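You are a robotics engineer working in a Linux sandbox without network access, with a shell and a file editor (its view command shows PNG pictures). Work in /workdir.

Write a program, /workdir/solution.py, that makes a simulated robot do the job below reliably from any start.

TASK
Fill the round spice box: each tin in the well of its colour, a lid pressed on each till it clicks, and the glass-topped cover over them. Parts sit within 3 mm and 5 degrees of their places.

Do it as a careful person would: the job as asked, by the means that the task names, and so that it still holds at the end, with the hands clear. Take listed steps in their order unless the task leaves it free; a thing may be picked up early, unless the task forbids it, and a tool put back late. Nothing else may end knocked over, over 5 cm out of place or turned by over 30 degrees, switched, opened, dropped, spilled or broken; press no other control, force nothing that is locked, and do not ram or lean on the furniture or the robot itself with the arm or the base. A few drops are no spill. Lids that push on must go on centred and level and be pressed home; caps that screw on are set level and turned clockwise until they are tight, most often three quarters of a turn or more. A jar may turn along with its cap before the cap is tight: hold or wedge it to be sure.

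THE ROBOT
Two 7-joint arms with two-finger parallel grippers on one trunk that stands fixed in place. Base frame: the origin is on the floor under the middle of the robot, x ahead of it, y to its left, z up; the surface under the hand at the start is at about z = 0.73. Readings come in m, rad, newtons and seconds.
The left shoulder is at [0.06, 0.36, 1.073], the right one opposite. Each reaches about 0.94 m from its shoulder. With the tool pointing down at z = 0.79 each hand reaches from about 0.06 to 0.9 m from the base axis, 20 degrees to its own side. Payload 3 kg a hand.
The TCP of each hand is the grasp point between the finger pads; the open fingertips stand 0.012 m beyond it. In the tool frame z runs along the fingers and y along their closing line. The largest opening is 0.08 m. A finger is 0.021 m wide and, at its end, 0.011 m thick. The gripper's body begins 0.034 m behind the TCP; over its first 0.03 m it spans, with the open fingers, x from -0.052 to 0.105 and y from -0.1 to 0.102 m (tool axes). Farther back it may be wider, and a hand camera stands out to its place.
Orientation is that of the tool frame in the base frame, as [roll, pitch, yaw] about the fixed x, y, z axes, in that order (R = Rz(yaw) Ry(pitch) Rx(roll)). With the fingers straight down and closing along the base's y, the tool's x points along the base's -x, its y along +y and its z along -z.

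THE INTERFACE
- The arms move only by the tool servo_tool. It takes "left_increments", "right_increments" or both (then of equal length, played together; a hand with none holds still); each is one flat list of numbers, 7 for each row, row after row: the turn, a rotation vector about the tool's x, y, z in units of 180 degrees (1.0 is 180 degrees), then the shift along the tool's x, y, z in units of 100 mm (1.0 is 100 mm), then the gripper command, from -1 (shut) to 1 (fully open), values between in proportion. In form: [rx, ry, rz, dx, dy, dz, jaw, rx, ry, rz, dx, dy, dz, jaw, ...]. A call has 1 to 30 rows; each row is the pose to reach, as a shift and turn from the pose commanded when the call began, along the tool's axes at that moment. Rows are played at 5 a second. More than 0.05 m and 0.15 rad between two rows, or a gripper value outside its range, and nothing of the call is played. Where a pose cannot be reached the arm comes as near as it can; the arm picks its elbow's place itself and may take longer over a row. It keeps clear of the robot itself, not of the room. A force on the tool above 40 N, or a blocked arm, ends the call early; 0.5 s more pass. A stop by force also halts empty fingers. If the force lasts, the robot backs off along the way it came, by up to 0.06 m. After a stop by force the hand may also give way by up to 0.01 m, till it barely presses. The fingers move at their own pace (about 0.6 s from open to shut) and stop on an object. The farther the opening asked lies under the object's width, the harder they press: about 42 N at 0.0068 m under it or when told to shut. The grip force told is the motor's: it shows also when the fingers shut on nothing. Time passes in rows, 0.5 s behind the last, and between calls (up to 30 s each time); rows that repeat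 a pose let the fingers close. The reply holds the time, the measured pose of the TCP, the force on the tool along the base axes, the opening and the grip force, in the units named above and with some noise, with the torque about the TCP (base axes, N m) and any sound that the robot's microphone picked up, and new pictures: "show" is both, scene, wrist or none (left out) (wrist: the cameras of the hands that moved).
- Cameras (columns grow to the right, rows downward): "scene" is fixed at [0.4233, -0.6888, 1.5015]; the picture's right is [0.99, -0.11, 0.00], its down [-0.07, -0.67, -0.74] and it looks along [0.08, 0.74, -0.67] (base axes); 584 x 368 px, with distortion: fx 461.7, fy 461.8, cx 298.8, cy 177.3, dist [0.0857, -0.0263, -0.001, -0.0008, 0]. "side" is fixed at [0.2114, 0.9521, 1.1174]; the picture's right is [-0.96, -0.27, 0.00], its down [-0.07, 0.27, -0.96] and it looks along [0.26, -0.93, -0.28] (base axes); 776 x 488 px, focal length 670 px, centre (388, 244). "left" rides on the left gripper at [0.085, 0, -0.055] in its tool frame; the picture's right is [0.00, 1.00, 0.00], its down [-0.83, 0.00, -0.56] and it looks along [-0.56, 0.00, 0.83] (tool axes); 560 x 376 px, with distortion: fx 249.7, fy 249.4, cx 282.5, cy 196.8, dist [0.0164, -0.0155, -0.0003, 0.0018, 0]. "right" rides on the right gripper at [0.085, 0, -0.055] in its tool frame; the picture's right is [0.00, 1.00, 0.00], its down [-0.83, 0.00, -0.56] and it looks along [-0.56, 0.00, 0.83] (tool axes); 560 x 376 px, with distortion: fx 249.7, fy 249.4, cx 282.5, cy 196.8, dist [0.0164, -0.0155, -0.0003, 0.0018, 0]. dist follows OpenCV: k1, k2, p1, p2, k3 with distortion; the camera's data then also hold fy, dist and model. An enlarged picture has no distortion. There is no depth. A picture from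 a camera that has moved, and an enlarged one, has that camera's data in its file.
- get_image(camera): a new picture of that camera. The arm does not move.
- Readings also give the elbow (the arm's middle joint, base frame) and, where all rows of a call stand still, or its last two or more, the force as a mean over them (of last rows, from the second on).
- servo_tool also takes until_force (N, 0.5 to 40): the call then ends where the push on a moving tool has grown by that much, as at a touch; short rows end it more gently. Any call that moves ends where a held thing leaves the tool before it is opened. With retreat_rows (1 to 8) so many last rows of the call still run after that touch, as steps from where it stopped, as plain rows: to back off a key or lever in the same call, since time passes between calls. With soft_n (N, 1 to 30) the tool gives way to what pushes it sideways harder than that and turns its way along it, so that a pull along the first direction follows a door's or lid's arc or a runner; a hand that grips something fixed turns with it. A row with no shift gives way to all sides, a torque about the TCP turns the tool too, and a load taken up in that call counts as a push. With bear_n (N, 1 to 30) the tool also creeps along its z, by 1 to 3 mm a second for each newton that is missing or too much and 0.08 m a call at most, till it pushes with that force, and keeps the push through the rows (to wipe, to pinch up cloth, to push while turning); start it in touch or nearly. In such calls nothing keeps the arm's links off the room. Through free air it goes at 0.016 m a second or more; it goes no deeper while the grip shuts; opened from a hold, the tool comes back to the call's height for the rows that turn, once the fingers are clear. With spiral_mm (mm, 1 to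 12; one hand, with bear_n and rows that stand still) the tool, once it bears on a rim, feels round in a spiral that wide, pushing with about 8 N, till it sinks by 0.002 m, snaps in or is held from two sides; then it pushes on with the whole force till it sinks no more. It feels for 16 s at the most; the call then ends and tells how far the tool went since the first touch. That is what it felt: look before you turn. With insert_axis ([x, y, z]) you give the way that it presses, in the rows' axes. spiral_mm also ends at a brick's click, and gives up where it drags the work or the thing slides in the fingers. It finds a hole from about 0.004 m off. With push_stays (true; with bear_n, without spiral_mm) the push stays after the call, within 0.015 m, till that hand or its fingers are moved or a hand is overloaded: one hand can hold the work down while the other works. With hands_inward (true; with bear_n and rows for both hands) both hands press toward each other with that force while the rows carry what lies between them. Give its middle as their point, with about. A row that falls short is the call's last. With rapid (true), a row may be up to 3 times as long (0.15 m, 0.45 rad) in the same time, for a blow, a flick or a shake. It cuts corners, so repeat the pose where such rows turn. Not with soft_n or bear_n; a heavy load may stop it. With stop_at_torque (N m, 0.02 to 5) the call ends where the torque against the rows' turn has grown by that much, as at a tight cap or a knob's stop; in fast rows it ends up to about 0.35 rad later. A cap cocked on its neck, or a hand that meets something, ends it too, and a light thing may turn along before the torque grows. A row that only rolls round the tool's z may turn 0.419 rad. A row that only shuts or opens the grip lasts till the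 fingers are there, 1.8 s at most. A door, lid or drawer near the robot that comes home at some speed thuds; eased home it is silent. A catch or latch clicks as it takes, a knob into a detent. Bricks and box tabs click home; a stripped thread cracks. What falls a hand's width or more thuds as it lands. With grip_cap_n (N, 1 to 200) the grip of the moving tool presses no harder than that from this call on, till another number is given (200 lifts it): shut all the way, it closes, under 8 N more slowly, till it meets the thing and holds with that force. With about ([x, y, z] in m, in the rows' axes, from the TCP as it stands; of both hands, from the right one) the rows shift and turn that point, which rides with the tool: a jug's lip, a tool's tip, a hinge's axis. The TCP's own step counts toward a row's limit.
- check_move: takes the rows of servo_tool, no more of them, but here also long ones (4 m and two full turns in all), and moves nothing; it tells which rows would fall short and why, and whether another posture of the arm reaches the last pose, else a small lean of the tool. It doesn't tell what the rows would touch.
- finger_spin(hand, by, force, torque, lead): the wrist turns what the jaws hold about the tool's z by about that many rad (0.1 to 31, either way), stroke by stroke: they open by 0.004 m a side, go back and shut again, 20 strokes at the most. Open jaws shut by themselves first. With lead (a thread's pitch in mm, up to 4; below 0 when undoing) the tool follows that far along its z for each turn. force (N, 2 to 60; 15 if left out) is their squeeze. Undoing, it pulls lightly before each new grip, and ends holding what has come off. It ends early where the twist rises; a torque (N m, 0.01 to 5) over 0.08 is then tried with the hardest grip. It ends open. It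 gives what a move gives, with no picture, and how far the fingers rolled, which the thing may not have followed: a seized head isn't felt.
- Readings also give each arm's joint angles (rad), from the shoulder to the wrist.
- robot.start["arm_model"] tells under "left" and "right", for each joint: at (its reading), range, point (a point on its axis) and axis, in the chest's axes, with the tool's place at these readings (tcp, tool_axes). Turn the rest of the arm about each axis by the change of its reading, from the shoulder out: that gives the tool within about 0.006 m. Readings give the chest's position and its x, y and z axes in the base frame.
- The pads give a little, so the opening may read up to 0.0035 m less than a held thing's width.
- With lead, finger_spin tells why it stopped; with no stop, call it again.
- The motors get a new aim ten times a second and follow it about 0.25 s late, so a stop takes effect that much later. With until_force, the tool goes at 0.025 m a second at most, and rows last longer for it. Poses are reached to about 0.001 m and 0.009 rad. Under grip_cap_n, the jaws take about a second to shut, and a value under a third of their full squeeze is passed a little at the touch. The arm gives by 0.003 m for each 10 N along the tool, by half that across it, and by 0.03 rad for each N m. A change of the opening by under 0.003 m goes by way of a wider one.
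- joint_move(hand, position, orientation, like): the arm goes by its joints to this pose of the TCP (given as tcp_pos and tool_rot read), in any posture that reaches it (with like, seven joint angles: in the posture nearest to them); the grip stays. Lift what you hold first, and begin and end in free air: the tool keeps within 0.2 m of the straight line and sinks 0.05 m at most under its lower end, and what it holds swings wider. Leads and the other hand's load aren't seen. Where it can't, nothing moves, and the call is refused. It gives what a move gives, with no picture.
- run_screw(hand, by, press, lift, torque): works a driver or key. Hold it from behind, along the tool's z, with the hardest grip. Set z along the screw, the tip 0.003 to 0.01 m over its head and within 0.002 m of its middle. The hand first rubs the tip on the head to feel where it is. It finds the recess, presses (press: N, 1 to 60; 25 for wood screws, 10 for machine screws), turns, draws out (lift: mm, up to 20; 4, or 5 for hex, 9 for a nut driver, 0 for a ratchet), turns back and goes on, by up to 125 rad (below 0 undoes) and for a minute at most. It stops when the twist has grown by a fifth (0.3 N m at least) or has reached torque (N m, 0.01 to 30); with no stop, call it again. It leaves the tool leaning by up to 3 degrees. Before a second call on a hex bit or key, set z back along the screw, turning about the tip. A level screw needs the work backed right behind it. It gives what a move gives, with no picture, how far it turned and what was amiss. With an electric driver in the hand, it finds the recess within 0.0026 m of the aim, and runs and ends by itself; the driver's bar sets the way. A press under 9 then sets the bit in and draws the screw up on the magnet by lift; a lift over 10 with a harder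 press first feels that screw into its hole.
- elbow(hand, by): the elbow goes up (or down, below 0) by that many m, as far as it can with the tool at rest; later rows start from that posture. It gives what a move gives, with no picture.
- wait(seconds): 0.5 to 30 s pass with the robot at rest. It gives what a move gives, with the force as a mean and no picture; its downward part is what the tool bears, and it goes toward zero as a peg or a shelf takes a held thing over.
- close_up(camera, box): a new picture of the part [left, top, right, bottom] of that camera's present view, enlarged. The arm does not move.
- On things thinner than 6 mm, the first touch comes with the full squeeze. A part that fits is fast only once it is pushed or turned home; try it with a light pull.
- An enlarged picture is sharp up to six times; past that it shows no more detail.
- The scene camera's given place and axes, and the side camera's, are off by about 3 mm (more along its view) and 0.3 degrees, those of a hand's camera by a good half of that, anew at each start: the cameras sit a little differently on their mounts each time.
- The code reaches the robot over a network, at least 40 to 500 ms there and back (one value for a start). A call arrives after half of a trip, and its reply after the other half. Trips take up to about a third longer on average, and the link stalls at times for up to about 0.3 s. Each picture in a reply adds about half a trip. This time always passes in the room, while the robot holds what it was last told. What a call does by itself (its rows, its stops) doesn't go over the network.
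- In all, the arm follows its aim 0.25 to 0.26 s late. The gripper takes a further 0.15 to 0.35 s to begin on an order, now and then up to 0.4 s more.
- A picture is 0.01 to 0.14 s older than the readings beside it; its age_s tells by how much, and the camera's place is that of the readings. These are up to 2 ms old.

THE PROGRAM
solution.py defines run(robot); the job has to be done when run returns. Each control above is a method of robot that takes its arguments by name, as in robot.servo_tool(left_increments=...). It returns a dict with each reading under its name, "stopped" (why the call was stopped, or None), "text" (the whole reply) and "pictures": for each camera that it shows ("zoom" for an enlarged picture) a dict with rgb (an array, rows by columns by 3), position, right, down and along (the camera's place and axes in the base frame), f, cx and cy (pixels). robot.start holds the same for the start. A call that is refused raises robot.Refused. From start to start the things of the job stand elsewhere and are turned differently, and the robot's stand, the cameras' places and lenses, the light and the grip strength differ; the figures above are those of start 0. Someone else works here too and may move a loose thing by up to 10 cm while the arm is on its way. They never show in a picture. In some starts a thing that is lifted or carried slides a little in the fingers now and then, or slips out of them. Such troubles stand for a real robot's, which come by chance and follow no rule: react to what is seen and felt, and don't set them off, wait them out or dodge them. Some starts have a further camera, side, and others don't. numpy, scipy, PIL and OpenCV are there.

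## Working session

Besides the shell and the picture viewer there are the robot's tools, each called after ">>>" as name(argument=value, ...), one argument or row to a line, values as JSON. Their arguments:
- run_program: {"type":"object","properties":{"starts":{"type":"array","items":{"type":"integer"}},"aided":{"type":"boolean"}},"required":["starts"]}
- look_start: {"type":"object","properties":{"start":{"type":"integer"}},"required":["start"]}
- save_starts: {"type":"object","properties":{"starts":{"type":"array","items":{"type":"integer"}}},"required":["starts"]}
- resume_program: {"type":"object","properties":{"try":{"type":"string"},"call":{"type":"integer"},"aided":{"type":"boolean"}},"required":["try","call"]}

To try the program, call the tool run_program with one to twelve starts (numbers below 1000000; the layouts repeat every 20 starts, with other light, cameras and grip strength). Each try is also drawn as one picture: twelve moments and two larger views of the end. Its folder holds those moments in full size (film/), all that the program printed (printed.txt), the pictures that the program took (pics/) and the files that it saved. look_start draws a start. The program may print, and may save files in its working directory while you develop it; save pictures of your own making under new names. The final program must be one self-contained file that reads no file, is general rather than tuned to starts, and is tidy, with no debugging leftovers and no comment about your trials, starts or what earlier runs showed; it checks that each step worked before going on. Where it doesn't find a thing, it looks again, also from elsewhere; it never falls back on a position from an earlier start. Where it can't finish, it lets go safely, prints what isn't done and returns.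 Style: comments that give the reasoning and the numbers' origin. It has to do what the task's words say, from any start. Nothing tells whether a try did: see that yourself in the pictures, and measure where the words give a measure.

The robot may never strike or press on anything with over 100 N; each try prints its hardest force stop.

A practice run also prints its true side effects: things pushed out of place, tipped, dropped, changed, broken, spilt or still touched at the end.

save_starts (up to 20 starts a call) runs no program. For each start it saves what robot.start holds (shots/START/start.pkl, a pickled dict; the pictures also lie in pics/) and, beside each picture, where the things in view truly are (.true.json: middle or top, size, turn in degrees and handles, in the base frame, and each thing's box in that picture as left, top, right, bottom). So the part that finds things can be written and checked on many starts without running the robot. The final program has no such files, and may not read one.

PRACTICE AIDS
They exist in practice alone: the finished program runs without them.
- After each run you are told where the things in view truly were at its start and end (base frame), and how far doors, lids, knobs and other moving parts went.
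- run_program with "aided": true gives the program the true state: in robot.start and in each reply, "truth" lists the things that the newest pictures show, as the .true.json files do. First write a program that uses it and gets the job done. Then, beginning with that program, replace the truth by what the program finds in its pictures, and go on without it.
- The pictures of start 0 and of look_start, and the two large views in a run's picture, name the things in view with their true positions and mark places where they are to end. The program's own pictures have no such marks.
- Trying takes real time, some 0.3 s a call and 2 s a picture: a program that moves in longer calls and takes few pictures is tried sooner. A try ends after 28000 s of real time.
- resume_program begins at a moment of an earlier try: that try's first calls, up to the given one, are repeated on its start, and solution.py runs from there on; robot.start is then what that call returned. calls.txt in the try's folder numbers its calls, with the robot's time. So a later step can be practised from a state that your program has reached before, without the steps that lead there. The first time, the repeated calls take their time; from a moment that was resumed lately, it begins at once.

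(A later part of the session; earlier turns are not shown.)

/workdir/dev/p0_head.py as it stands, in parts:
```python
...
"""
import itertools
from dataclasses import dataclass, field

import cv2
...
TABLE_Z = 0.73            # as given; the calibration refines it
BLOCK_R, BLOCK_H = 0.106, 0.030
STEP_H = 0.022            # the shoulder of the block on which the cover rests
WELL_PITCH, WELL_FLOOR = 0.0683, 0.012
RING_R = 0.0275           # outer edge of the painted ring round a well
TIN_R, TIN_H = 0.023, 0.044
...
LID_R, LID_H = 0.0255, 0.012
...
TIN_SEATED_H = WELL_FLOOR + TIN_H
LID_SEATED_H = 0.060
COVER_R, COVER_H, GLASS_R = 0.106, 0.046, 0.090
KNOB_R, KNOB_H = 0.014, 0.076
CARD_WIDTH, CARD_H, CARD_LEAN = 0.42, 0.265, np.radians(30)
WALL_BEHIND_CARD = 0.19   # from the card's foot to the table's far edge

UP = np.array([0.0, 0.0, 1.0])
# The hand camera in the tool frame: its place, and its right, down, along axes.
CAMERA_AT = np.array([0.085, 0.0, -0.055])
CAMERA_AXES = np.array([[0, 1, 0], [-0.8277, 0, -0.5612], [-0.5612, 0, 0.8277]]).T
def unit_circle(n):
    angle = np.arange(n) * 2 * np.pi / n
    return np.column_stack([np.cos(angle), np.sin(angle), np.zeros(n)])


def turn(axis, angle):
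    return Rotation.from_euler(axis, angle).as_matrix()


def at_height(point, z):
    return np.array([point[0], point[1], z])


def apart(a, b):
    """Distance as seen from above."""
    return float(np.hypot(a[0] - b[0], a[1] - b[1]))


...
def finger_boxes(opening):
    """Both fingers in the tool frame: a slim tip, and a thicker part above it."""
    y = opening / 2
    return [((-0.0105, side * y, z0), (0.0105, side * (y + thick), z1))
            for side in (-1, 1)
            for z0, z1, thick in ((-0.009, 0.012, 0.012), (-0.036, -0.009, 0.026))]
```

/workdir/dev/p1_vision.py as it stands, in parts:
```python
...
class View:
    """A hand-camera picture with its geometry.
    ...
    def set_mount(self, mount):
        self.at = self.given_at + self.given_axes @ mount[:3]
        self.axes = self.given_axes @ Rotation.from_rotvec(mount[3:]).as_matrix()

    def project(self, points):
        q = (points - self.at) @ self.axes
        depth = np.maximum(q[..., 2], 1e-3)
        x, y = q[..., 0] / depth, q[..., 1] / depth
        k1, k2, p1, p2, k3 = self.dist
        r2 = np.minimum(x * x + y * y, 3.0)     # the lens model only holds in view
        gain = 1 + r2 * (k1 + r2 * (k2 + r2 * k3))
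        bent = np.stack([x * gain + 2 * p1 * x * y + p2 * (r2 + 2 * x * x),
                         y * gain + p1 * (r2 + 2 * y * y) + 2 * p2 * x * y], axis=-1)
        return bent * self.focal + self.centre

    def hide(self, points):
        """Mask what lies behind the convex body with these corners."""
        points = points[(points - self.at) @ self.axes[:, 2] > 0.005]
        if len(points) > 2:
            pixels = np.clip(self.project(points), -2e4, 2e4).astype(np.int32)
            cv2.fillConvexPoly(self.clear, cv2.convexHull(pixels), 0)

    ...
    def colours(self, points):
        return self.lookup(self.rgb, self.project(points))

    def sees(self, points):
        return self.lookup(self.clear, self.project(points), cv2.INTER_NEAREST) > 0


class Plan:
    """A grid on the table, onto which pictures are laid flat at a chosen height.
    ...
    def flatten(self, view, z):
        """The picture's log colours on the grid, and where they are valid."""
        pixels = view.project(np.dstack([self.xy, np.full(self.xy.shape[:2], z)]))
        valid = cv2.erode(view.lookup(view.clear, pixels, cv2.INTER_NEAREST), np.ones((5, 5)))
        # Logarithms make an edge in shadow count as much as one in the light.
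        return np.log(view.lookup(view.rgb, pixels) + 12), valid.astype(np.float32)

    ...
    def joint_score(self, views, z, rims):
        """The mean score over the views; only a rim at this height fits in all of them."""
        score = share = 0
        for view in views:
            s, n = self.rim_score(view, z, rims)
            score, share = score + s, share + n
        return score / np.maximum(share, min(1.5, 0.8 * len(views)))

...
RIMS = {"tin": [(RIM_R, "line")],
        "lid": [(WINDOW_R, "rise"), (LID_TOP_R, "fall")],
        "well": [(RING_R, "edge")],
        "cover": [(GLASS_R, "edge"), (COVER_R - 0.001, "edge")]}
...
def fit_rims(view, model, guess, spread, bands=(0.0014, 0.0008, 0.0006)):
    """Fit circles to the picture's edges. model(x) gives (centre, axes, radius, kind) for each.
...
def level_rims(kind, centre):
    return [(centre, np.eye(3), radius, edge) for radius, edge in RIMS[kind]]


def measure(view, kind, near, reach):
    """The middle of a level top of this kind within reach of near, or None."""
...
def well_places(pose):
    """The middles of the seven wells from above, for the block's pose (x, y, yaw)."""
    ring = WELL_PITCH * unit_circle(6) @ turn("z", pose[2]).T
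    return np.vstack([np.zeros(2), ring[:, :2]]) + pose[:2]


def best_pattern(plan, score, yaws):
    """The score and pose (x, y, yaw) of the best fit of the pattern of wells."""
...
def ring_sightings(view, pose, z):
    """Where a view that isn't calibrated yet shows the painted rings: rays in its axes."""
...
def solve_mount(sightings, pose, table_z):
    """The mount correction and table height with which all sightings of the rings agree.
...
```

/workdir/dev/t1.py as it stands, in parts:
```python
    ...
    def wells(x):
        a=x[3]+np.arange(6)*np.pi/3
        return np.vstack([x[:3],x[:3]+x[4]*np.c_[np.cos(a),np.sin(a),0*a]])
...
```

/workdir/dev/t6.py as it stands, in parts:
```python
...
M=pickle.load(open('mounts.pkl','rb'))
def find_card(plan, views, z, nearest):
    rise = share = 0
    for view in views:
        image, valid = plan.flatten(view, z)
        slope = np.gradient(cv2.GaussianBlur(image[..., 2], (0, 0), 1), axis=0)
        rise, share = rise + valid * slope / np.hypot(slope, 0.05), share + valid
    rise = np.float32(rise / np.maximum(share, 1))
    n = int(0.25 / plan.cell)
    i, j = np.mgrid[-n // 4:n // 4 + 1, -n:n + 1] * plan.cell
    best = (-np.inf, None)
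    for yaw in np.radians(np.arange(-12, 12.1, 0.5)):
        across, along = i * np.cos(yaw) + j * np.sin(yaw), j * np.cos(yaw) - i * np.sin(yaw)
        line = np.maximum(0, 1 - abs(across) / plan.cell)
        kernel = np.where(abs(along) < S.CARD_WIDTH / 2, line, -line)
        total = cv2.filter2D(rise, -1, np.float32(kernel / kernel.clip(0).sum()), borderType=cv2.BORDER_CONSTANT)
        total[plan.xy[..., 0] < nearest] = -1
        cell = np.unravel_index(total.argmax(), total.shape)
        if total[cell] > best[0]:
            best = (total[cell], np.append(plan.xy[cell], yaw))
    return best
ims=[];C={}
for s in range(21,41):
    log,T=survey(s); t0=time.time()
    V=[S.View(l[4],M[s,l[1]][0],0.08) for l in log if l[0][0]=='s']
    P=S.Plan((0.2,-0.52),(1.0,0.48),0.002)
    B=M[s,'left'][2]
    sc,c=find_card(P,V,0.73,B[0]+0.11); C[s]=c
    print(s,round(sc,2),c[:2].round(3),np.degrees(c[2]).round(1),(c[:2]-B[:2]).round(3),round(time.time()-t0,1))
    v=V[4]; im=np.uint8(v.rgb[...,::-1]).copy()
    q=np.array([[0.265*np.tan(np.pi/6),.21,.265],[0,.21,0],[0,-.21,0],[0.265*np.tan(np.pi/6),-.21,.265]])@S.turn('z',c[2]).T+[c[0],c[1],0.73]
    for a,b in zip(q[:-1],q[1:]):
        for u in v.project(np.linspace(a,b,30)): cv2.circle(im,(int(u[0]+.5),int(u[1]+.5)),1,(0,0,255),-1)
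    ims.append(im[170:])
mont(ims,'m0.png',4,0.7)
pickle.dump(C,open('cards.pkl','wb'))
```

View /workdir/dev/m0.png

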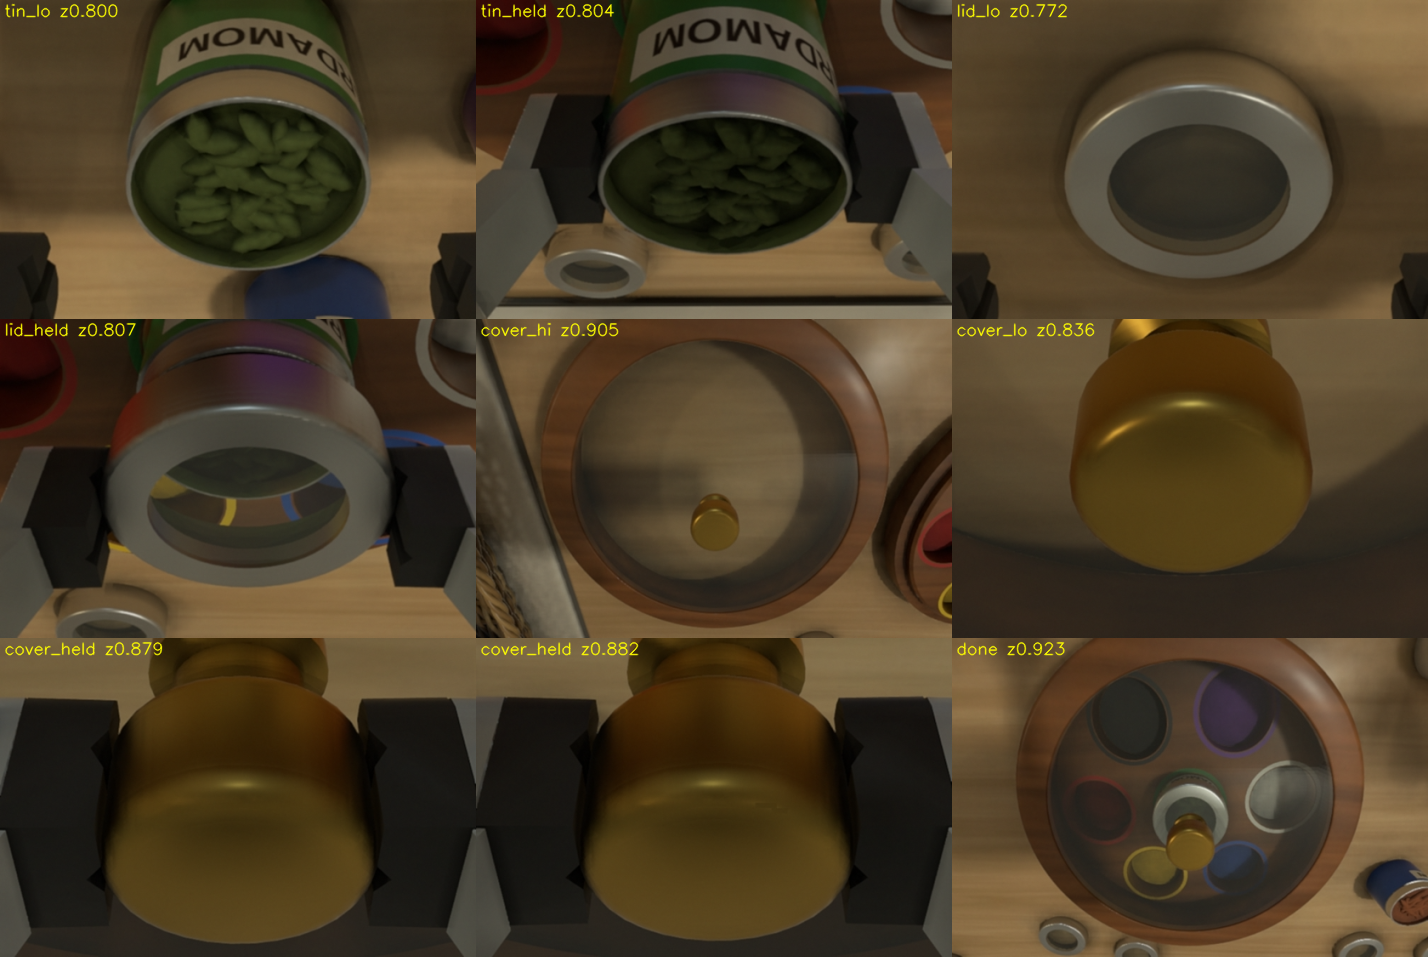

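```bash
cd /workdir/dev; python3 - <<'E'
s=open('p0_head.py').read()
s=s.replace('''import itertools
from dataclasses import dataclass, field
''','''import copy
import itertools
from dataclasses import dataclass
''')
a=s.index('UP = np.array')
s=s[:a]+'''# Each kind of part: its radius and height, its foot's height when it is home and
# where it first meets its seat, and the width by which the fingers take it.
RADIUS = {"tin": TIN_R, "lid": LID_R, "cover": COVER_R}
HEIGHT = {"tin": TIN_H, "lid": LID_H, "cover": COVER_H}
HOME = {"tin": WELL_FLOOR, "lid": LID_SEATED_H - LID_H, "cover": STEP_H}
MOUTH = {"tin": BLOCK_H, "lid": TIN_SEATED_H, "cover": BLOCK_H}
WIDTH = {"tin": 2 * TIN_R, "lid": 2 * LID_R, "cover": 2 * KNOB_R}

# The colours in the order of the card, as the hand cameras show them on the painted
# rings and on the tins' walls, which the table lights from below.
COLOURS = {"green": ((62, 98, 51), (36, 43, 17)),
           "blue": ((61, 75, 113), (32, 32, 38)),
           "yellow": ((121, 96, 27), (74, 56, 10)),
           "red": ((94, 32, 24), (59, 21, 10)),
           "black": ((35, 30, 26), (28, 21, 11)),
           "purple": ((99, 67, 108), (44, 27, 33)),
           "white": ((186, 179, 160), (75, 66, 48))}

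'''+s[a:]
s+='''

def cylinder(foot, radius, height, axes=np.eye(3)):
    """Points on a cylinder's wall, about 6 mm apart round it and 12 mm along it."""
    circle = radius * unit_circle(int(radius * 1000) + 1)
    levels = np.linspace(0, height, int(height / 0.012) + 2)
    return np.vstack([circle + level * UP for level in levels]) @ axes.T + foot
'''
open('p0_head.py','w').write(s)

s=open('p1_vision.py').read()
s=s.replace('''    def project(self, points):''','''    def within(self, origin, axes):
        """The same view, in a frame with this origin and these axes."""
        other = copy.copy(self)
        other.at, other.axes = (self.at - origin) @ axes, axes.T @ self.axes
        return other

    def without(self, bodies):
        """The same view with these convex bodies masked."""
        other = copy.copy(self)
        other.clear = self.clear.copy()
        for body in bodies:
            other.hide(body)
        return other

    def project(self, points):''')
s+='''

def find_card(plan, views, z, nearest):
    """The score and pose (x, y, yaw) of the card's foot, which lies beyond x = nearest.

    The foot is a step from wood to white that runs for the card's width and no farther.
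    """
    rise = share = 0
    for view in views:
        image, valid = plan.flatten(view, z)
        slope = np.gradient(cv2.GaussianBlur(image[..., 2], (0, 0), 1.3), axis=0)
        rise, share = rise + valid * slope / np.hypot(slope, 0.04), share + valid
    rise = np.float32(rise / np.maximum(share, 1))
    n = int((CARD_WIDTH / 2 + 0.04) / plan.cell)
    i, j = np.mgrid[-(n // 4):n // 4 + 1, -n:n + 1] * plan.cell
    best = (-np.inf, None)
    for yaw in np.radians(np.arange(-10, 10.1, 0.5)):
        across, along = i * np.cos(yaw) + j * np.sin(yaw), j * np.cos(yaw) - i * np.sin(yaw)
        line = np.maximum(0, 1 - abs(across) / plan.cell)
        kernel = np.where(abs(along) < CARD_WIDTH / 2, line, -line)
        total = cv2.filter2D(rise, -1, np.float32(kernel / kernel.clip(0).sum()),
                             borderType=cv2.BORDER_CONSTANT)
        total[plan.xy[..., 0] < nearest] = -1
        cell = np.unravel_index(total.argmax(), total.shape)
        if total[cell] > best[0]:
            best = (total[cell], np.append(plan.xy[cell], yaw))
    return best


# ------------------------------------------------------------------- colours

def shade(rgb):
    """Two colour ratios and the brightness, which counts less as shadows change it."""
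    red, green, blue = np.log(np.asarray(rgb, float) + 5)
    return np.array([red - green, blue - green, 0.6 * green])


def ring_shade(views, middle):
    points = middle + (RING_R - 0.0015) * unit_circle(48)
    samples = np.vstack([view.colours(points)[view.sees(points)] for view in views])
    return shade(np.median(samples, axis=0)) if len(samples) >= 12 else None


def wall_shade(views, foot):
    """The shade of a tin's wall below its label; views count by the pixels it fills."""
    shades, weights = [], []
    for view in views:
        ray = view.at - foot
        angle = np.arctan2(ray[1], ray[0]) + np.linspace(-0.8, 0.8, 9)
        arc = foot + TIN_R * np.column_stack([np.cos(angle), np.sin(angle), 0 * angle])
        points = arc + np.linspace(0.005, 0.017, 5)[:, None, None] * UP
        seen = view.sees(points)
        rows = np.linalg.norm(np.subtract(*view.project(points[[0, -1], 4])))
        if seen.mean() > 0.3 and rows > 2.5:
            shades.append(shade(np.median(view.colours(points)[seen], axis=0)))
            weights.append((rows * seen.mean()) ** 2)
    return np.average(shades, axis=0, weights=weights) if shades else None


def name_colours(shades, names, surface):
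    """Give each shade another of these names. surface is 0 for rings and 1 for walls."""
    cost = np.array([[0 if seen is None else np.linalg.norm(seen - shade(COLOURS[name][surface]))
                      for name in names] for seen in shades]).reshape(len(shades), len(names))
    return [names[k] for k in linear_sum_assignment(cost)[1]]
'''
open('p1_vision.py','w').write(s)
E
cat > p2_motion.py <<'E'


# ---------------------------------------------------------------------- arms

class Trouble(Exception):
    """A look or a touch disagreed with the map."""


def attitude(yaw, lean):
    """The tool's axes. Poses are (x, y, z, yaw, lean) throughout.

    lean tips the hand toward its camera, about the closing line. That line stays
    level, so a part gripped with some lean is level again at that lean and any yaw.
    """
    return turn("z", yaw) @ turn("y", -lean) @ np.diag([-1.0, 1.0, -1.0])


def raised(pose, by):
    return pose + [0, 0, by, 0, 0]


def between(start, end, step, turn_step):
    """Evenly spaced poses after start, up to end."""
    change = end - start
    n = np.ceil(max(np.linalg.norm(change[:3]) / step, np.linalg.norm(change[3:]) / turn_step, 1))
    return [start + change * k / n for k in range(1, int(n) + 1)]


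@dataclass
class Load:
    """A part in the fingers: the middle of its top in the tool frame, and the lean that levels it."""
    kind: str
    top: np.ndarray
    lean: float
    colour: str = None

    def axes(self):
        return attitude(0, self.lean).T

    def foot(self):
        return self.top - HEIGHT[self.kind] * self.axes()[:, 2]

    def pose_over(self, foot, yaw):
        """The pose that puts the part level with its foot at this point."""
        return np.array([*(foot - attitude(yaw, self.lean) @ self.foot()), yaw, self.lean])


# The hand in the tool frame: its body as the robot's data give it, the camera on its
# bracket as the side camera shows it, and behind them the wrist as a cylinder.
HAND_BOXES = [((-0.045, -0.103, -0.11), (0.045, 0.103, -0.034)),
              ((0.0, -0.022, -0.16), (0.107, 0.022, -0.045))]
WRIST_R, WRIST_FROM = 0.055, -0.10


def clearance(points, pose, opening, load=None):
    """The least gap between the obstacles' points and the hand at this pose, with its load."""
    def gap(beyond):
        return (np.linalg.norm(beyond.clip(0), axis=1) + beyond.max(1).clip(None, 0)).min(initial=0.05)

    q = (points - pose[:3]) @ attitude(*pose[3:])
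    q = q[(abs(q[:, :2]) < 0.15).all(1) & (q[:, 2] < 0.12)]
    gaps = [gap(np.maximum(np.minimum(a, b) - q, q - np.maximum(a, b)))
            for a, b in HAND_BOXES + finger_boxes(opening)]
    gaps.append(gap(np.column_stack([np.hypot(q[:, 0], q[:, 1]) - WRIST_R, q[:, 2] - WRIST_FROM])))
    if load:
        q, half = (q - load.top) @ load.axes(), HEIGHT[load.kind] / 2
        gaps.append(gap(np.column_stack([np.hypot(q[:, 0], q[:, 1]) - RADIUS[load.kind],
                                         abs(q[:, 2] + half) - half])))
    return min(gaps)


class Arm:
    """One arm: its readings, the pose it was last told to reach (its aim), and its camera."""

    def __init__(self, robot, name):
        self.robot, self.name = robot, name
        self.side = 1 if name == "left" else -1
        self.lens = robot.start["pictures"][name]
        self.mount = np.zeros(6)
        self.load = None
        self.read(robot.start)
        self.jaw = self.width
        self.aim_here()

    def read(self, reply):
        self.at = np.array(reply[self.name + "_tcp_pos"])
        self.axes = Rotation.from_euler("xyz", reply[self.name + "_tool_rot"]).as_matrix()
        self.width = reply[self.name + "_gripper_width"]
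        self.force = np.array(reply[self.name + "_contact_force"])

    def aim_here(self):
        self.aim_axes = self.axes
        self.aim = np.array([*self.at, np.arctan2(-self.axes[0, 1], self.axes[1, 1]),
                             -np.arcsin(self.axes[2, 0])])

    def rows(self, poses):
        """The poses as rows of servo_tool: turns and shifts from the aim, along its axes."""
        numbers = []
        for pose in poses:
            spin = Rotation.from_matrix(self.aim_axes.T @ attitude(*pose[3:])).as_rotvec()
            shift = (pose[:3] - self.aim[:3]) @ self.aim_axes
            numbers += [*spin / np.pi, *shift * 10, np.clip(self.jaw / 0.04 - 1, -1, 1)]
        return {self.name + "_increments": [float(x) for x in numbers]}

    def play(self, poses, **options):
        """One call of servo_tool. Raises Trouble if the load is lost."""
        reply = self.robot.servo_tool(**self.rows(poses), **options)
        self.read(reply)
        stopped = reply["stopped"] or ""
        if "row's line" in stopped and "until_force" in options:
            self.aim = np.array([*poses[-1][:2], self.at[2], *poses[-1][3:]])    # touches are vertical
            self.aim_axes = attitude(*self.aim[3:])
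        elif stopped or "bear_n" in options:
            self.aim_here()
        else:
            self.aim, self.aim_axes = poses[-1], attitude(*poses[-1][3:])
        if self.load and self.width < WIDTH[self.load.kind] - 0.008:
            kind, self.load = self.load.kind, None
            raise Trouble(f"the {kind} slipped out of the {self.name} hand")
        return reply

    def move(self, *stops):
        """Go through free air from stop to stop, and come to rest at the last."""
        poses, start = [], self.aim
        for stop in stops:
            # The arm follows a row late: a repeated row keeps it from cutting the corner.
            poses += between(start, stop, 0.03 if self.load else 0.045, 0.14) + [stop]
            start = stop
        for k in range(0, len(poses), 30):
            stopped = self.play(poses[k:k + 30])["stopped"]
            if stopped:
                raise Trouble(f"the {self.name} arm {stopped}")
        if np.linalg.norm(self.at - self.aim[:3]) > 0.006:
            self.aim_here()
            raise Trouble(f"the {self.name} arm fell short")

    def lower(self, z, force):
        """Go straight down to z, or till the push has grown by this force."""
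        end = raised(self.aim, z - self.aim[2])
        return self.play(between(self.aim, end, 0.005, 0.14) + [end], until_force=force)

    def set_jaws(self, opening):
        self.jaw = opening
        self.play([self.aim])

    def may_reach(self, pose):
        """A quick test from the arm's build: the wrist sits 0.207 behind the TCP and 0.088 aside."""
        to_wrist = pose[:3] - 0.207 * attitude(*pose[3:])[:, 2] - [0.06, 0.36 * self.side, 1.073]
        span = np.hypot(np.hypot(*to_wrist[:2]) - 0.088, to_wrist[2])
        bearing = np.arctan2(to_wrist[1], to_wrist[0])
        return 0.15 < span < 0.70 and abs(pose[3] - bearing) < 2.0

    def can_reach(self, stops):
        return "every row is in reach" in self.robot.check_move(**self.rows(stops))["text"]

    def look(self, points=None):
        """A picture of the hand's camera, enlarged to the part that shows these points."""
        if points is None:
            picture = self.robot.get_image(camera=self.name)["pictures"][self.name]
        else:
            right, down, along = (self.axes @ CAMERA_AXES).T
            now = dict(self.lens, position=self.at + self.axes @ CAMERA_AT,
                       right=right, down=down, along=along)
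            size = np.array(self.lens["rgb"].shape[1::-1])
            pixels = View(now, self.mount, self.width).project(points).clip(0, size)
            box = [int(x) for x in (*pixels.min(0), *pixels.max(0))]
            picture = self.robot.close_up(camera=self.name, box=box)["pictures"]["zoom"]
        return View(picture, self.mount, self.width)

    def load_foot(self):
        return self.at + self.axes @ self.load.foot()

    def load_bodies(self):
        """What the load hides from the camera; through the cover's glass it sees the block."""
        load = self.load
        if not load:
            return []
        axes = self.axes @ load.axes()
        if load.kind != "cover":
            return [cylinder(self.load_foot(), RADIUS[load.kind] + 0.001, HEIGHT[load.kind], axes)]
        top = self.at + self.axes @ load.top
        wall = [cylinder(self.load_foot(), r, COVER_H, axes).reshape(-1, int(r * 1000) + 1, 3)
                for r in (COVER_R + 0.001, GLASS_R - 0.001)]
        wall = [w[:, np.linspace(0, w.shape[1] - 1, 25).astype(int)] for w in wall]
        wall[1] = wall[1][-1:]
        return [cylinder(top, KNOB_R + 0.002, KNOB_H - COVER_H, axes)] + [
            np.vstack([w[:, k:k + 2].reshape(-1, 3) for w in wall]) for k in range(24)]
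E
cat > p3_job.py <<'E'


# ------------------------------------------------------------------- the map

@dataclass(eq=False)
class Part:
    """A part that isn't home yet."""
    kind: str
    top: np.ndarray             # the middle of its top; of the cover's glass
    shade: np.ndarray = None
    colour: str = None

    def foot(self):
        return self.top - HEIGHT[self.kind] * UP


@dataclass(eq=False)
class Well:
    colour: str
    tin: bool = False
    lid: bool = False


class Table:
    """What stands where."""

    def __init__(self):
        self.z = TABLE_Z
        self.block = None       # x, y, yaw
        self.card = None        # x, y, yaw of the middle of its foot
        self.wells = []
        self.parts = []
        self.covered = False

    def place(self, well, height):
        return at_height(well_places(self.block)[self.wells.index(well)], self.z + height)

    def on_card(self, points):
        return np.asarray(points) @ turn("z", self.card[2]).T + at_height(self.card, self.z)

    def card_body(self):
        """The card with the stand behind it."""
        depth = CARD_H * np.tan(CARD_LEAN)
        return self.on_card([(x, side * CARD_WIDTH / 2, z) for side in (-1, 1)
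                             for x, z in ((0, 0), (depth, CARD_H), (depth, 0))])

    def cylinders(self, but=None):
        """Everything round, as (foot, radius, height)."""
        things = [(at_height(self.block, self.z), BLOCK_R, BLOCK_H)]
        for well in self.wells:
            if well.tin and well is not but:
                radius, height = (LID_R, LID_SEATED_H) if well.lid else (TIN_R, TIN_SEATED_H)
                things.append((self.place(well, BLOCK_H), radius, height - BLOCK_H))
        covers = [at_height(self.block, self.z + STEP_H)] if self.covered else []
        for part in self.parts:
            if part is not but and part.kind == "cover":
                covers.append(part.foot())
            elif part is not but:
                things.append((part.foot(), RADIUS[part.kind], HEIGHT[part.kind]))
        for foot in covers:
            things += [(foot, COVER_R, COVER_H), (foot + COVER_H * UP, KNOB_R, KNOB_H - COVER_H)]
        return things

    def bodies(self, z, but=None):
        """What may hide a rim at this level from a camera above."""
        return [self.card_body()] + [
            cylinder(at_height(foot, max(foot[2], z)), radius + 0.001, foot[2] + height - max(foot[2], z))
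            for foot, radius, height in self.cylinders(but) if foot[2] + height > z + 0.002]

    def obstacles(self, but=None):
        """Points on all that the hands must not touch."""
        def sheet(low, high, spacing):
            axes = [np.linspace(a, b, int((b - a) / spacing) + 2) for a, b in zip(low, high)]
            return np.stack(np.meshgrid(*axes), axis=-1).reshape(-1, 3)

        half = CARD_WIDTH / 2
        face = sheet((0, -half, 0), (0, half, CARD_H), 0.01)
        face[:, 0] = face[:, 2] * np.tan(CARD_LEAN)
        wall = sheet((WALL_BEHIND_CARD, -0.6, 0), (WALL_BEHIND_CARD, 0.6, 0.6), 0.04)
        points = [self.on_card(face), self.on_card(wall)]
        for foot, radius, height in self.cylinders(but):
            points.append(cylinder(foot, radius, height))
            points += [cylinder(foot + height * UP, r, 0) for r in np.arange(radius - 0.02, 0.02, -0.02)]
        return np.unique(np.vstack(points), axis=0)

    def name_tins(self, held):
        """Each loose tin gets one of the colours that are neither home nor in a hand."""
        tins = [part for part in self.parts if part.kind == "tin"]
        names = [well.colour for well in self.wells if not well.tin and well.colour not in held]
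        for tin, name in zip(tins, name_colours([tin.shade for tin in tins], names, 1)):
            tin.colour = name

    def read_shade(self, tin, views):
        foot = tin.foot()
        nearer = [[cylinder(f, r + 0.002, h + 0.001) for f, r, h in self.cylinders(tin)
                   if apart(f, view.at) - r < apart(foot, view.at)] for view in views]
        return wall_shade([view.without(b) for view, b in zip(views, nearer)], foot)


# ------------------------------------------------------------------- the job

LOOK_Z = 1.03           # survey height of the TCP: 3 cm above the card's top
HOVER = 0.045           # from here above a grip the camera has the whole part in view
PLAY = 0.012            # the jaws open this much wider than a part to go round it
RELEASE = 0.007         # and this much to let go of it between its neighbours
GRIP = {"tin": 0.039, "lid": 0.015, "cover": 0.070}     # the TCP above a part's foot
CARRY = {"tin": 0.070, "lid": 0.094, "cover": 0.072}    # a part's foot over its place


class Job:
    def __init__(self, robot):
        self.arms = [Arm(robot, "left"), Arm(robot, "right")]
        self.table = Table()

    # .............................................................. travelling

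    def route(self, arm, start, goal, points=None):
        """Stops that lead from start to goal clear of everything, or None.

        The straight way is tried first, then ways that go higher or back from the card.
        """
        points = self.table.obstacles() if points is None else points
        opening = max(arm.jaw, arm.width)
        enough = min(0.008, *(clearance(points, p, opening, arm.load) - 0.001 for p in (start, goal)))
        detours = sorted(itertools.product((0, 0.06, 0.12, 0.2), (0, 0.03, 0.07, 0.15, 0.25)), key=sum)
        for back, up in detours:
            if back or up:
                x, z = max(start[0], goal[0]) - back, min(start[2], goal[2]) + up
                stops = [np.array([min(p[0], x), p[1], max(p[2], z), *p[3:]]) for p in (start, goal)]
                stops = [p for p in stops if min(abs(p - start).max(), abs(p - goal).max()) > 0] + [goal]
            else:
                stops = [goal]
            poses = (p for a, b in zip([start] + stops, stops) for p in between(a, b, 0.012, 0.12))
            if all(clearance(points, p, opening, arm.load) >= enough for p in poses):
                return stops
        return None

    def travel(self, arm, goal):
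        """Take this hand to the goal, with the other one out of its way."""
        other = self.arms[arm is self.arms[0]]
        if other.side * other.aim[1] < 0.4 and other.side * (other.aim[1] - goal[1]) < 0.45:
            self.go(other, self.rest_pose(other))
        self.go(arm, goal)

    def go(self, arm, goal):
        # Till the card is found, all moves stay above it.
        stops = [goal] if self.table.card is None else self.route(arm, arm.aim, goal)
        if stops is None:
            raise Trouble(f"the {arm.name} hand has no clear way")
        arm.move(*stops)

    @staticmethod
    def rest_pose(arm):
        return np.array([0.36, 0.47 * arm.side, LOOK_Z, 0, arm.load.lean if arm.load else 0])

    # ............................................................... surveying

    def view_from(self, arm, x, y, yaw=0.0):
        # Leaning 0.3 rad back, the camera looks nearly straight down.
        pose = np.array([x, y, LOOK_Z, yaw, -0.3])
        while not arm.may_reach(pose) and pose[0] > 0.3:
            pose[0] -= 0.02
        self.travel(arm, pose)
        return arm, arm.look().without(arm.load_bodies())

    def prepare(self):
        """Find the block and the card, calibrate the cameras, and read the wells' colours."""
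        table, shots = self.table, []
        for arm in self.arms:
            arm.jaw = 0.08
            arm.move(raised(arm.aim, max(0, LOOK_Z - arm.aim[2])))
        plan = Plan((0.15, -0.55), (1.0, 0.55), 0.0015)
        for x, y in ((0.42, 0.25), (0.58, 0.2), (0.34, 0.32)):
            shots += [self.view_from(arm, x, y * arm.side) for arm in self.arms]
            rings = plan.joint_score([view for _, view in shots], table.z + BLOCK_H, RIMS["well"])
            score, table.block = best_pattern(plan, rings, np.radians(np.arange(0, 60, 2)))
            if score > 0.5:
                break
        else:
            raise Trouble("the block wasn't found")
        shots += self.survey_views(0)
        score, card = find_card(plan, [view for _, view in shots], table.z, table.block[0] + BLOCK_R)
        if score < 0.5:
            raise Trouble("the card wasn't found")
        table.card = card
        rings = [self.calibrate(arm) for arm in self.arms[::-1]]
        shades = [ring_shade(sum(rings, []), at_height(place, table.z + BLOCK_H))
                  for place in well_places(table.block)]
        table.wells = [Well(name) for name in name_colours(shades, list(COLOURS), 0)]
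        for arm, view in shots:
            view.set_mount(arm.mount)
        return [view for _, view in shots]

    def calibrate(self, arm):
        """Find how the camera sits on the hand, from three different views of the rings."""
        table, views, sightings = self.table, [], []
        middle = at_height(table.block, table.z + BLOCK_H)
        for yaw, lean, height in ((0, -0.45, 0.22), (-1.2, -0.1, 0.16), (1.2, -0.1, 0.16)):
            axes = attitude(yaw, lean)
            along = axes @ CAMERA_AXES[:, 2]
            camera = middle + along * height / along[2]
            self.travel(arm, np.array([*(camera - axes @ CAMERA_AT), yaw, lean]))
            views.append(arm.look(middle + BLOCK_R * unit_circle(24)))
            sightings += ring_sightings(views[-1], table.block, middle[2])
        if len(sightings) < 12:
            raise Trouble("too few rings were seen to calibrate a camera")
        arm.mount, table.z, table.block, miss = solve_mount(sightings, table.block, TABLE_Z)
        arm.table_z = table.z
        note("mount", arm.name, arm.mount[:3] * 1000, table.z * 1000, miss * 1000)
        if miss > 0.0002:
            raise Trouble("the views of the rings don't agree")
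        return views

    def survey_views(self, attempt):
        """Pictures of the whole table from two rows of places; other places at each attempt."""
        x, y = self.table.block[:2] + 0.04 * np.sin(attempt * np.array([2.0, 1.1]))
        yaw = 0.35 * np.sin(attempt * 1.6)
        shots = []
        for arm in self.arms:
            places = [(0.17, 0.28), (0.12, 0.07), (-0.07, 0.0)]
            if attempt:
                places.append((-0.05, 0.26))
            shots += [self.view_from(arm, x + dx, y + dy * arm.side, yaw) for dx, dy in places]
        return shots

    def update_map(self, views):
        """Map the block and the loose parts. Returns what is missing."""
        table = self.table
        views = [view.without([table.card_body()]) for view in views]
        plan = Plan(table.card[:2] - (0.55, 0.48), table.card[:2] + (0.2, 0.48), 0.0015)

        def score(kind, height):
            return plan.joint_score(views, table.z + height, RIMS[kind])

        held = [arm.load for arm in self.arms if arm.load]
        due = {"cover": not table.covered, "tin": sum(not well.tin for well in table.wells),
               "lid": sum(not well.lid for well in table.wells)}
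        table.parts, missing = [], []
        for kind, least in (("cover", 0.45), ("lid", 0.45), ("tin", 0.3)):
            count = due[kind] - sum(load.kind == kind for load in held)
            peaks = plan.peaks(score(kind, HEIGHT[kind]), least) if count else []
            note(kind, count, [round(float(v), 2) for v, _ in peaks[:count + 2]])
            for _, xy in peaks:
                free = all(apart(xy, foot) > radius + RADIUS[kind] - 0.006
                           for foot, radius, _ in table.cylinders())
                if count and free:
                    table.parts.append(Part(kind, at_height(xy, table.z + HEIGHT[kind])))
                    count -= 1
            missing += [kind] * count
        tins = [part for part in table.parts if part.kind == "tin"]
        for tin in tins:
            tin.shade = table.read_shade(tin, views)
        table.name_tins([load.colour for load in held])
        return missing + ["colour"] * (sum(tin.shade is None for tin in tins) > 1)

    def survey(self, views=()):
        """Map the table; look from other places as long as something is missing."""
        views = list(views)
        for _ in range(3):
            if not views or _:
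                self.surveys += 1
                views = [view for _, view in self.survey_views(self.surveys)]
            missing = self.update_map(views)
            if not missing:
                return
            print("Not seen:", ", ".join(missing))

    # ................................................................. picking

    def seat(self, kind, well):
        """Where the foot of a part of this kind is to end."""
        table = self.table
        return table.place(well, HOME[kind]) if well else at_height(table.block, table.z + HOME[kind])

    def setting_yaw(self, arm, load, well, wanted):
        """The yaw near the wanted one with which the open fingers fit best round the seat."""
        points, seat = self.table.obstacles(but=well), self.seat(load.kind, well)
        points = points[np.linalg.norm(points - seat, axis=1) < 0.35]
        options = []
        for yaw in np.radians(np.arange(-90, 91, 5)):
            pose = load.pose_over(seat, yaw)
            if arm.may_reach(pose):
                gap = clearance(points, pose, WIDTH[load.kind] + RELEASE)
                options.append((200 * max(0, 0.006 - gap) + 0.1 * abs(yaw - wanted) + 0.05 * abs(yaw), yaw))
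        if not options:
            raise Trouble(f"the {arm.name} hand can't reach the block")
        return min(options)[1]

    def choose_grip(self, part):
        """The hand and pose with which to take the part: clear of things, then plain and near."""
        points = self.table.obstacles(but=part)
        points = points[np.linalg.norm(points - part.top, axis=1) < 0.4]
        opening, options = WIDTH[part.kind] + PLAY, []
        for yaw, lean in itertools.product(np.radians(np.arange(-90, 91, 7.5)),
                                           (-0.2, -0.1, 0, 0.1, 0.2, 0.3)):
            pose = np.array([*(part.foot() + GRIP[part.kind] * UP), yaw, lean])
            arms = [arm for arm in self.arms if arm.may_reach(pose)]
            if arms:
                gap = min(clearance(points, p, opening) for p in (pose, raised(pose, HOVER)))
                cost = 150 * max(0, 0.008 - gap) + 0.15 * abs(yaw) + 1.5 * abs(lean)
                offside = self.table.block[1] - part.top[1]
                options += [(cost + 3 * max(0, offside * arm.side), gap, arm.side, pose) for arm in arms]
        for _, gap, side, pose in sorted(options, key=lambda option: option[0])[:25]:
            arm = self.arms[side < 0]
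            if gap > -0.002 and arm.can_reach([raised(pose, HOVER), pose]):
                note("grip", part.kind, part.colour, part.top[:2], arm.name, np.degrees(pose[3:]), gap * 1000)
                return arm, pose
        raise Trouble(f"no grip on a {part.kind} is clear and in reach")

    def pick(self, part):
        table, kind = self.table, part.kind
        arm, pose = self.choose_grip(part)
        table.z = arm.table_z
        part.top[2] = table.z + HEIGHT[kind]
        pose[2] = table.z + GRIP[kind]
        arm.jaw = WIDTH[kind] + PLAY
        self.travel(arm, raised(pose, HOVER * (1 + (kind == "cover"))))
        view = arm.look(cylinder(part.foot(), RADIUS[kind] + 0.012, HEIGHT[kind]))
        top = measure(view.without(table.bodies(part.top[2], but=part)), kind, part.top, 0.01)
        if top is None:
            raise Trouble(f"a {kind} is no longer where it was seen")
        note("seen", (top - part.top)[:2] * 1000)
        part.top = top
        if kind == "tin":
            seen = table.read_shade(part, [view])
            part.shade = part.shade if seen is None else seen
            table.name_tins([])
            note("shade", part.colour, part.shade - shade(COLOURS[part.colour][1]))
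        pose[:2] = top[:2] - (arm.at - arm.aim[:3])[:2] * 0.5
        arm.move(raised(pose, HOVER - 0.01))
        if arm.lower(pose[2], 4)["stopped"]:
            raise Trouble(f"the fingers touched something beside a {kind}")
        offset = (part.top - arm.at) @ arm.axes
        arm.set_jaws(0)
        note("gripped", offset * 1000, arm.width * 1000)
        if abs(arm.width - WIDTH[kind] + 0.0015) > 0.003:
            raise Trouble(f"the fingers didn't close on a {kind}")
        arm.load = Load(kind, offset * [1, 0, 1], -np.arcsin(arm.axes[2, 0]), part.colour)
        table.parts.remove(part)
        arm.move(raised(arm.aim, CARRY[kind]))
        return arm

    # ................................................................. placing

    def measure_load(self, arm, view):
        """Measure how the part sits in the fingers, in which it may have slid or tipped."""
        load, view = arm.load, view.within(arm.at, arm.axes)

        def rims(x):
            return [(x[:3], attitude(0, x[3]).T, radius, edge) for radius, edge in RIMS[load.kind]]

        x, fits, _ = fit_rims(view, rims, [*load.top, load.lean], [0.001, 0.001, 0.001, 0.02])
        note("load", (x[:3] - load.top) * 1000, np.degrees(x[3] - load.lean), fits)
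        if fits > 0.45:
            load.top, load.lean = x[:3], x[3]

    def measure_seat(self, arm, view, well):
        """Measure where the load's foot is to end: on the tin for a lid, else by the rings."""
        table, kind = self.table, arm.load.kind
        view = view.without(arm.load_bodies())
        if kind == "lid":
            rim = table.place(well, TIN_SEATED_H)
            seen = measure(view.without(table.bodies(rim[2], but=well)), "tin", rim, 0.008)
            if seen is None:
                raise Trouble(f"the {well.colour} tin is no longer where it was")
            note("tin at", (seen - rim)[:2] * 1000)
            return at_height(seen, table.z + HOME[kind])
        z = table.z + BLOCK_H
        pose, fits, _ = fit_rims(
            view.without(table.bodies(z)),
            lambda x: [rim for xy in well_places(x) for rim in level_rims("well", at_height(xy, z))],
            table.block, [0.002, 0.002, 0.02], bands=(0.002, 0.001, 0.0006))
        note("block", (pose - table.block) * 1000, fits)
        if fits < 0.4:
            raise Trouble("the block is no longer where it was")
        table.block = pose
        return self.seat(kind, well)

    def put(self, arm, well):
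        """Set the load into its place and press it home; well is None for the cover."""
        table, load, kind = self.table, arm.load, arm.load.kind
        table.z = arm.table_z
        yaw = self.setting_yaw(arm, load, well, arm.aim[3])
        seat = self.seat(kind, well)
        for _ in range(3):
            self.travel(arm, load.pose_over(at_height(seat, table.z + CARRY[kind]), yaw))
            around = cylinder(table.place(well, MOUTH[kind]), 0.036, 0) if kind == "lid" else \
                cylinder(at_height(table.block, table.z + BLOCK_H), BLOCK_R, 0)
            view = arm.look(np.vstack([around, cylinder(arm.load_foot(), RADIUS[kind] + 0.008, HEIGHT[kind])]))
            self.measure_load(arm, view)
            seat = self.measure_seat(arm, view, well)
            if self.press_home(arm, seat, yaw):
                break
        else:
            raise Trouble(f"a {kind} doesn't go home")
        arm.load = None
        arm.set_jaws(WIDTH[kind] + RELEASE)
        if kind == "cover":
            table.covered = True
        else:
            setattr(well, kind, True)
        arm.move(raised(arm.aim, 0.05))

    def press_home(self, arm, seat, yaw):
        """Lower the load onto its seat. True if it went all the way, and a lid clicked."""
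        load, kind = arm.load, arm.load.kind
        above = at_height(seat, self.table.z + MOUTH[kind] + 0.006)
        level = load.pose_over(at_height(seat, arm.load_foot()[2]), yaw)
        arm.move(level)
        arm.lower(load.pose_over(above, yaw)[2], 4)
        for _ in range(3):
            miss = (seat - arm.load_foot())[:2]
            note("  miss", miss * 1000)
            if np.linalg.norm(miss) < 0.0004:
                break
            # Small steps overshoot by half as the joints come unstuck.
            arm.move(arm.aim + [*0.7 * miss, -0.001, 0, 0])
        bottom = load.pose_over(seat, yaw)[2] - 0.004
        clicked = False
        for force in (6, 12):
            reply = arm.lower(bottom, force)
            clicked |= "snap" in reply["text"]
            gap = arm.load_foot()[2] - seat[2]
            note("  press", bool(reply["stopped"]), clicked, (arm.load_foot() - seat) * 1000, arm.force)
            if gap < 0.0015 and (clicked or kind != "lid"):
                return True
        reply = arm.play([arm.aim] * 2, bear_n=10, spiral_mm=3, insert_axis=[float(x) for x in -UP @ arm.aim_axes])
        clicked |= "snap" in reply["text"]
        gap = arm.load_foot()[2] - seat[2]
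        note("  spiral", clicked, (arm.load_foot() - seat) * 1000, reply["stopped"])
        if gap < 0.0015 and (clicked or kind != "lid"):
            return True
        arm.move(raised(arm.aim, CARRY[kind] - MOUTH[kind]))
        return False

    # ................................................................ the order

    def next_part(self):
        """Tins in the card's order, then lids from left to right, then the cover."""
        table = self.table
        kind = ("tin" if not all(well.tin for well in table.wells) else
                "lid" if not all(well.lid for well in table.wells) else "cover")
        parts = [part for part in table.parts if part.kind == kind]
        if not parts:
            raise Trouble(f"no {kind} is in sight")
        return min(parts, key=lambda p: list(COLOURS).index(p.colour) if kind == "tin" else -p.top[1])

    def well_for(self, arm):
        table = self.table
        if arm.load.kind == "tin":
            return next(well for well in table.wells if well.colour == arm.load.colour)
        if arm.load.kind == "lid":
            return min((well for well in table.wells if not well.lid),
                       key=lambda well: (well is not table.wells[0], -table.place(well, 0)[1]))
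        return None

    def back_off(self):
        """After trouble: open empty hands and lift them out from between things."""
        for arm in self.arms:
            arm.aim_here()
            if arm.aim[2] < self.table.z + 0.12:
                if not arm.load and arm.width > 0.01:
                    arm.set_jaws(min(0.08, arm.width + RELEASE) if arm.jaw == 0 else arm.jaw)
                arm.move(raised(arm.aim, self.table.z + 0.12 - arm.aim[2]))
            if not arm.load:
                arm.jaw = 0.08

    def work(self):
        self.surveys = 0
        self.survey(self.prepare())
        troubles = 0
        while not self.table.covered and troubles < 8:
            try:
                arm = next((arm for arm in self.arms if arm.load), None) or self.pick(self.next_part())
                self.put(arm, self.well_for(arm))
            except Trouble as trouble:
                print("Looking again:", trouble)
                troubles += 1
                self.back_off()
                self.survey()
        for arm in self.arms:
            self.go(arm, self.rest_pose(arm))


def run(robot):
    Job(robot).work()
E
cat > p9_dev.py <<'E'


# ---- dev hooks
import pickle as _pk, time as _time
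_T = [0.0]
def note(*a):
    def f(x):
        if isinstance(x, np.ndarray): return '[' + ' '.join(f'{v:.3f}' if abs(x).max() < 1 and a[0] == 'grip' else f'{v:.2f}' for v in x) + ']'
        return f'{x:.2f}' if isinstance(x, (float, np.floating)) else str(x)
    print(f'{_T[0]:.0f}', *map(f, a))
class _Rec:
    def __init__(s, robot):
        s.r, s.start, s.Refused, s.log = robot, robot.start, robot.Refused, []
        s.log.append(('start', {}, s.strip(robot.start)))
    def strip(s, r):
        r = dict(r)
        r['pictures'] = {k: dict(p, rgb=cv2.imencode('.png', p['rgb'])[1]) for k, p in (r.get('pictures') or {}).items()}
        return r
    def __getattr__(s, n):
        def call(**kw):
            r = getattr(s.r, n)(**kw); _T[0] = r.get('time', _T[0]) or _T[0]
            s.log.append((n, kw, s.strip(r)))
            for l in r['text'].split('\n'):
                if l.startswith('heard') and 'snap' not in l: note('HEARD', l)
            return r
        return call
_run = run
def run(robot):
    if hasattr(robot, 'replaying'): return _run(robot)
    rec = _Rec(robot); t0 = _time.time()
    try: _run(rec)
    finally:
        _pk.dump(rec.log, open('log.pkl', 'wb'))
        print(f'calls {len(rec.log)} pictures {sum(len(l[2]["pictures"]) for l in rec.log)} real {_time.time()-t0:.0f}s cpu {_time.process_time():.0f}s')
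E
cat > build.sh <<'E'
#!/bin/sh
# dev build: parts + dev hooks
cd /workdir/dev; cat p0_head.py p1_vision.py p2_motion.py p3_job.py p9_dev.py > ../solution.py; python3 -m py_compile ../solution.py && wc -l ../solution.py
E
chmod +x build.sh; ./build.sh
```

```text
1159 ../solution.py
```

>>> run_program(
  starts=[41],
)

```text
start 41: the program crashed; ended at 424 s after 240 calls; force stops 0; side effects: none; picture: runs/009_start41/film.png
truly, at the start (base frame, m): round spice block middle [0.465, -0.014, 0.745], turned -94.0 degrees; green cardamom tin middle [0.456, 0.15, 0.752], turned -125.0 degrees; red cloves tin middle [0.61, 0.242, 0.752], turned 26.0 degrees; yellow ginger tin middle [0.364, 0.264, 0.752], turned -171.0 degrees; blue cinnamon tin middle [0.532, 0.153, 0.752], turned -75.0 degrees; white pepper tin middle [0.358, 0.186, 0.752], turned -53.0 degrees; purple fennel tin middle [0.453, 0.241, 0.752], turned -66.0 degrees; black nutmeg tin middle [0.532, 0.261, 0.752], turned 52.0 degrees; glass-topped cover middle [0.433, -0.287, 0.768], turned -113.0 degrees; window lid middle [0.616, 0.145, 0.736], turned -98.0 degrees; window lid middle [0.645, 0.07, 0.736], turned 168.0 degrees; window lid middle [0.652, -0.011, 0.736], turned 77.0 degrees; window lid middle [0.636, -0.101, 0.736], turned 79.0 degrees; window lid middle [0.626, -0.181, 0.736], turned 95.0 degrees; window lid middle [0.621, -0.257, 0.736], turned 99.0 degrees; window lid middle [0.642, -0.337, 0.736], turned 40.0 degrees
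truly, at the end (base frame, m): round spice block middle [0.463, -0.014, 0.745], turned -96.0 degrees; green cardamom tin middle [0.463, -0.015, 0.764], turned -126.0 degrees; red cloves tin middle [0.678, 0.117, 0.753], turned 61.0 degrees; yellow ginger tin middle [0.519, -0.054, 0.764], turned 118.0 degrees; blue cinnamon tin middle [0.525, 0.014, 0.764], turned -76.0 degrees; white pepper tin middle [0.358, 0.186, 0.752], turned -53.0 degrees; purple fennel tin middle [0.453, 0.241, 0.752], turned -66.0 degrees; black nutmeg tin middle [0.532, 0.261, 0.752], turned 52.0 degrees; glass-topped cover middle [0.433, -0.287, 0.768], turned -113.0 degrees; window lid middle [0.614, 0.139, 0.736], turned -88.0 degrees; window lid middle [0.643, 0.069, 0.736], turned 168.0 degrees; window lid middle [0.652, -0.011, 0.736], turned 77.0 degrees; window lid middle [0.636, -0.101, 0.736], turned 79.0 degrees; window lid middle [0.626, -0.181, 0.736], turned 95.0 degrees; window lid middle [0.621, -0.257, 0.736], turned 99.0 degrees; window lid middle [0.642, -0.337, 0.736], turned 40.0 degrees
ck [-0.56 -0.45 2.22] 0.26
Looking again: the block is no longer where it was
0 cover 1 [0.63]
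0 lid 7 [0.97, 0.97, 0.96, 0.95, 0.95, 0.95, 0.93]
0 tin 3 [0.96, 0.9, 0.73, 0.44, 0.43]
0 load [0.42 0.42 -0.39] 0.97 0.33
0 block [-0.59 -0.37 2.58] 0.25
Looking again: the block is no longer where it was
0 cover 1 [0.65]
0 lid 7 [0.97, 0.97, 0.97, 0.95, 0.94, 0.94, 0.92]
0 tin 3 [0.97, 0.9, 0.74, 0.41, 0.38]
0 load [0.67 0.30 -0.37] 0.17 0.37
0 block [-0.89 -0.62 3.30] 0.25
Looking again: the block is no longer where it was
Traceback (most recent call last):
  File "solution.py", line 1114, in work
    self.put(arm, self.well_for(arm))
    ~~~~~~~~^^^^^^^^^^^^^^^^^^^^^^^^^
  File "solution.py", line 1030, in put
    seat = self.measure_seat(arm, view, well)
  File "solution.py", line 1014, in measure_seat
    raise Trouble("the block is no longer where it was")
<run_path>.Trouble: the block is no longer where it was

During handling of the above exception, another exception occurred:

Traceback (most recent call last):
  File "solution.py", line 1154, in run
    if hasattr(robot, 'replaying'): return _run(robot)
                                           ~~~~^^^^^^^
  File "solution.py", line 1125, in run
    Job(robot).work()
    ~~~~~~~~~~~~~~~^^
  File "solution.py", line 1119, in work
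    self.survey()
    ~~~~~~~~~~~^^
  File "solution.py", line 901, in survey
    views = [view for _, view in self.survey_views(self.surveys)]
                                 ~~~~~~~~~~~~~~~~~^^^^^^^^^^^^^^
  File "solution.py", line 862, in survey_views
    shots += [self.view_from(arm, x + dx, y + dy * arm.side, yaw) for dx, dy in places]
              ~~~~~~~~~~~~~~^^^^^^^^^^^^^^^^^^^^^^^^^^^^^^^^^^^^^
  File "solution.py", line 802, in view_from
    self.travel(arm, pose)
    ~~~~~~~~~~~^^^^^^^^^^^
  File "solution.py", line 782, in travel
    self.go(arm, goal)
    ~~~~~~~^^^^^^^^^^^
  File "solution.py", line 789, in go
    arm.move(*stops)
    ~~~~~~~~^^^^^^^^
  File "solution.py", line 582, in move
    stopped = self.play(poses[k:k + 30])["stopped"]
              ~~~~~~~~~^^^^^^^^^^^^^^^^^
  File "solution.py", line 571, in play
    raise Trouble(f"the {kind} slipped out of the {self.name} hand")
<run_path>.Trouble: the tin slipped out of the left hand
```

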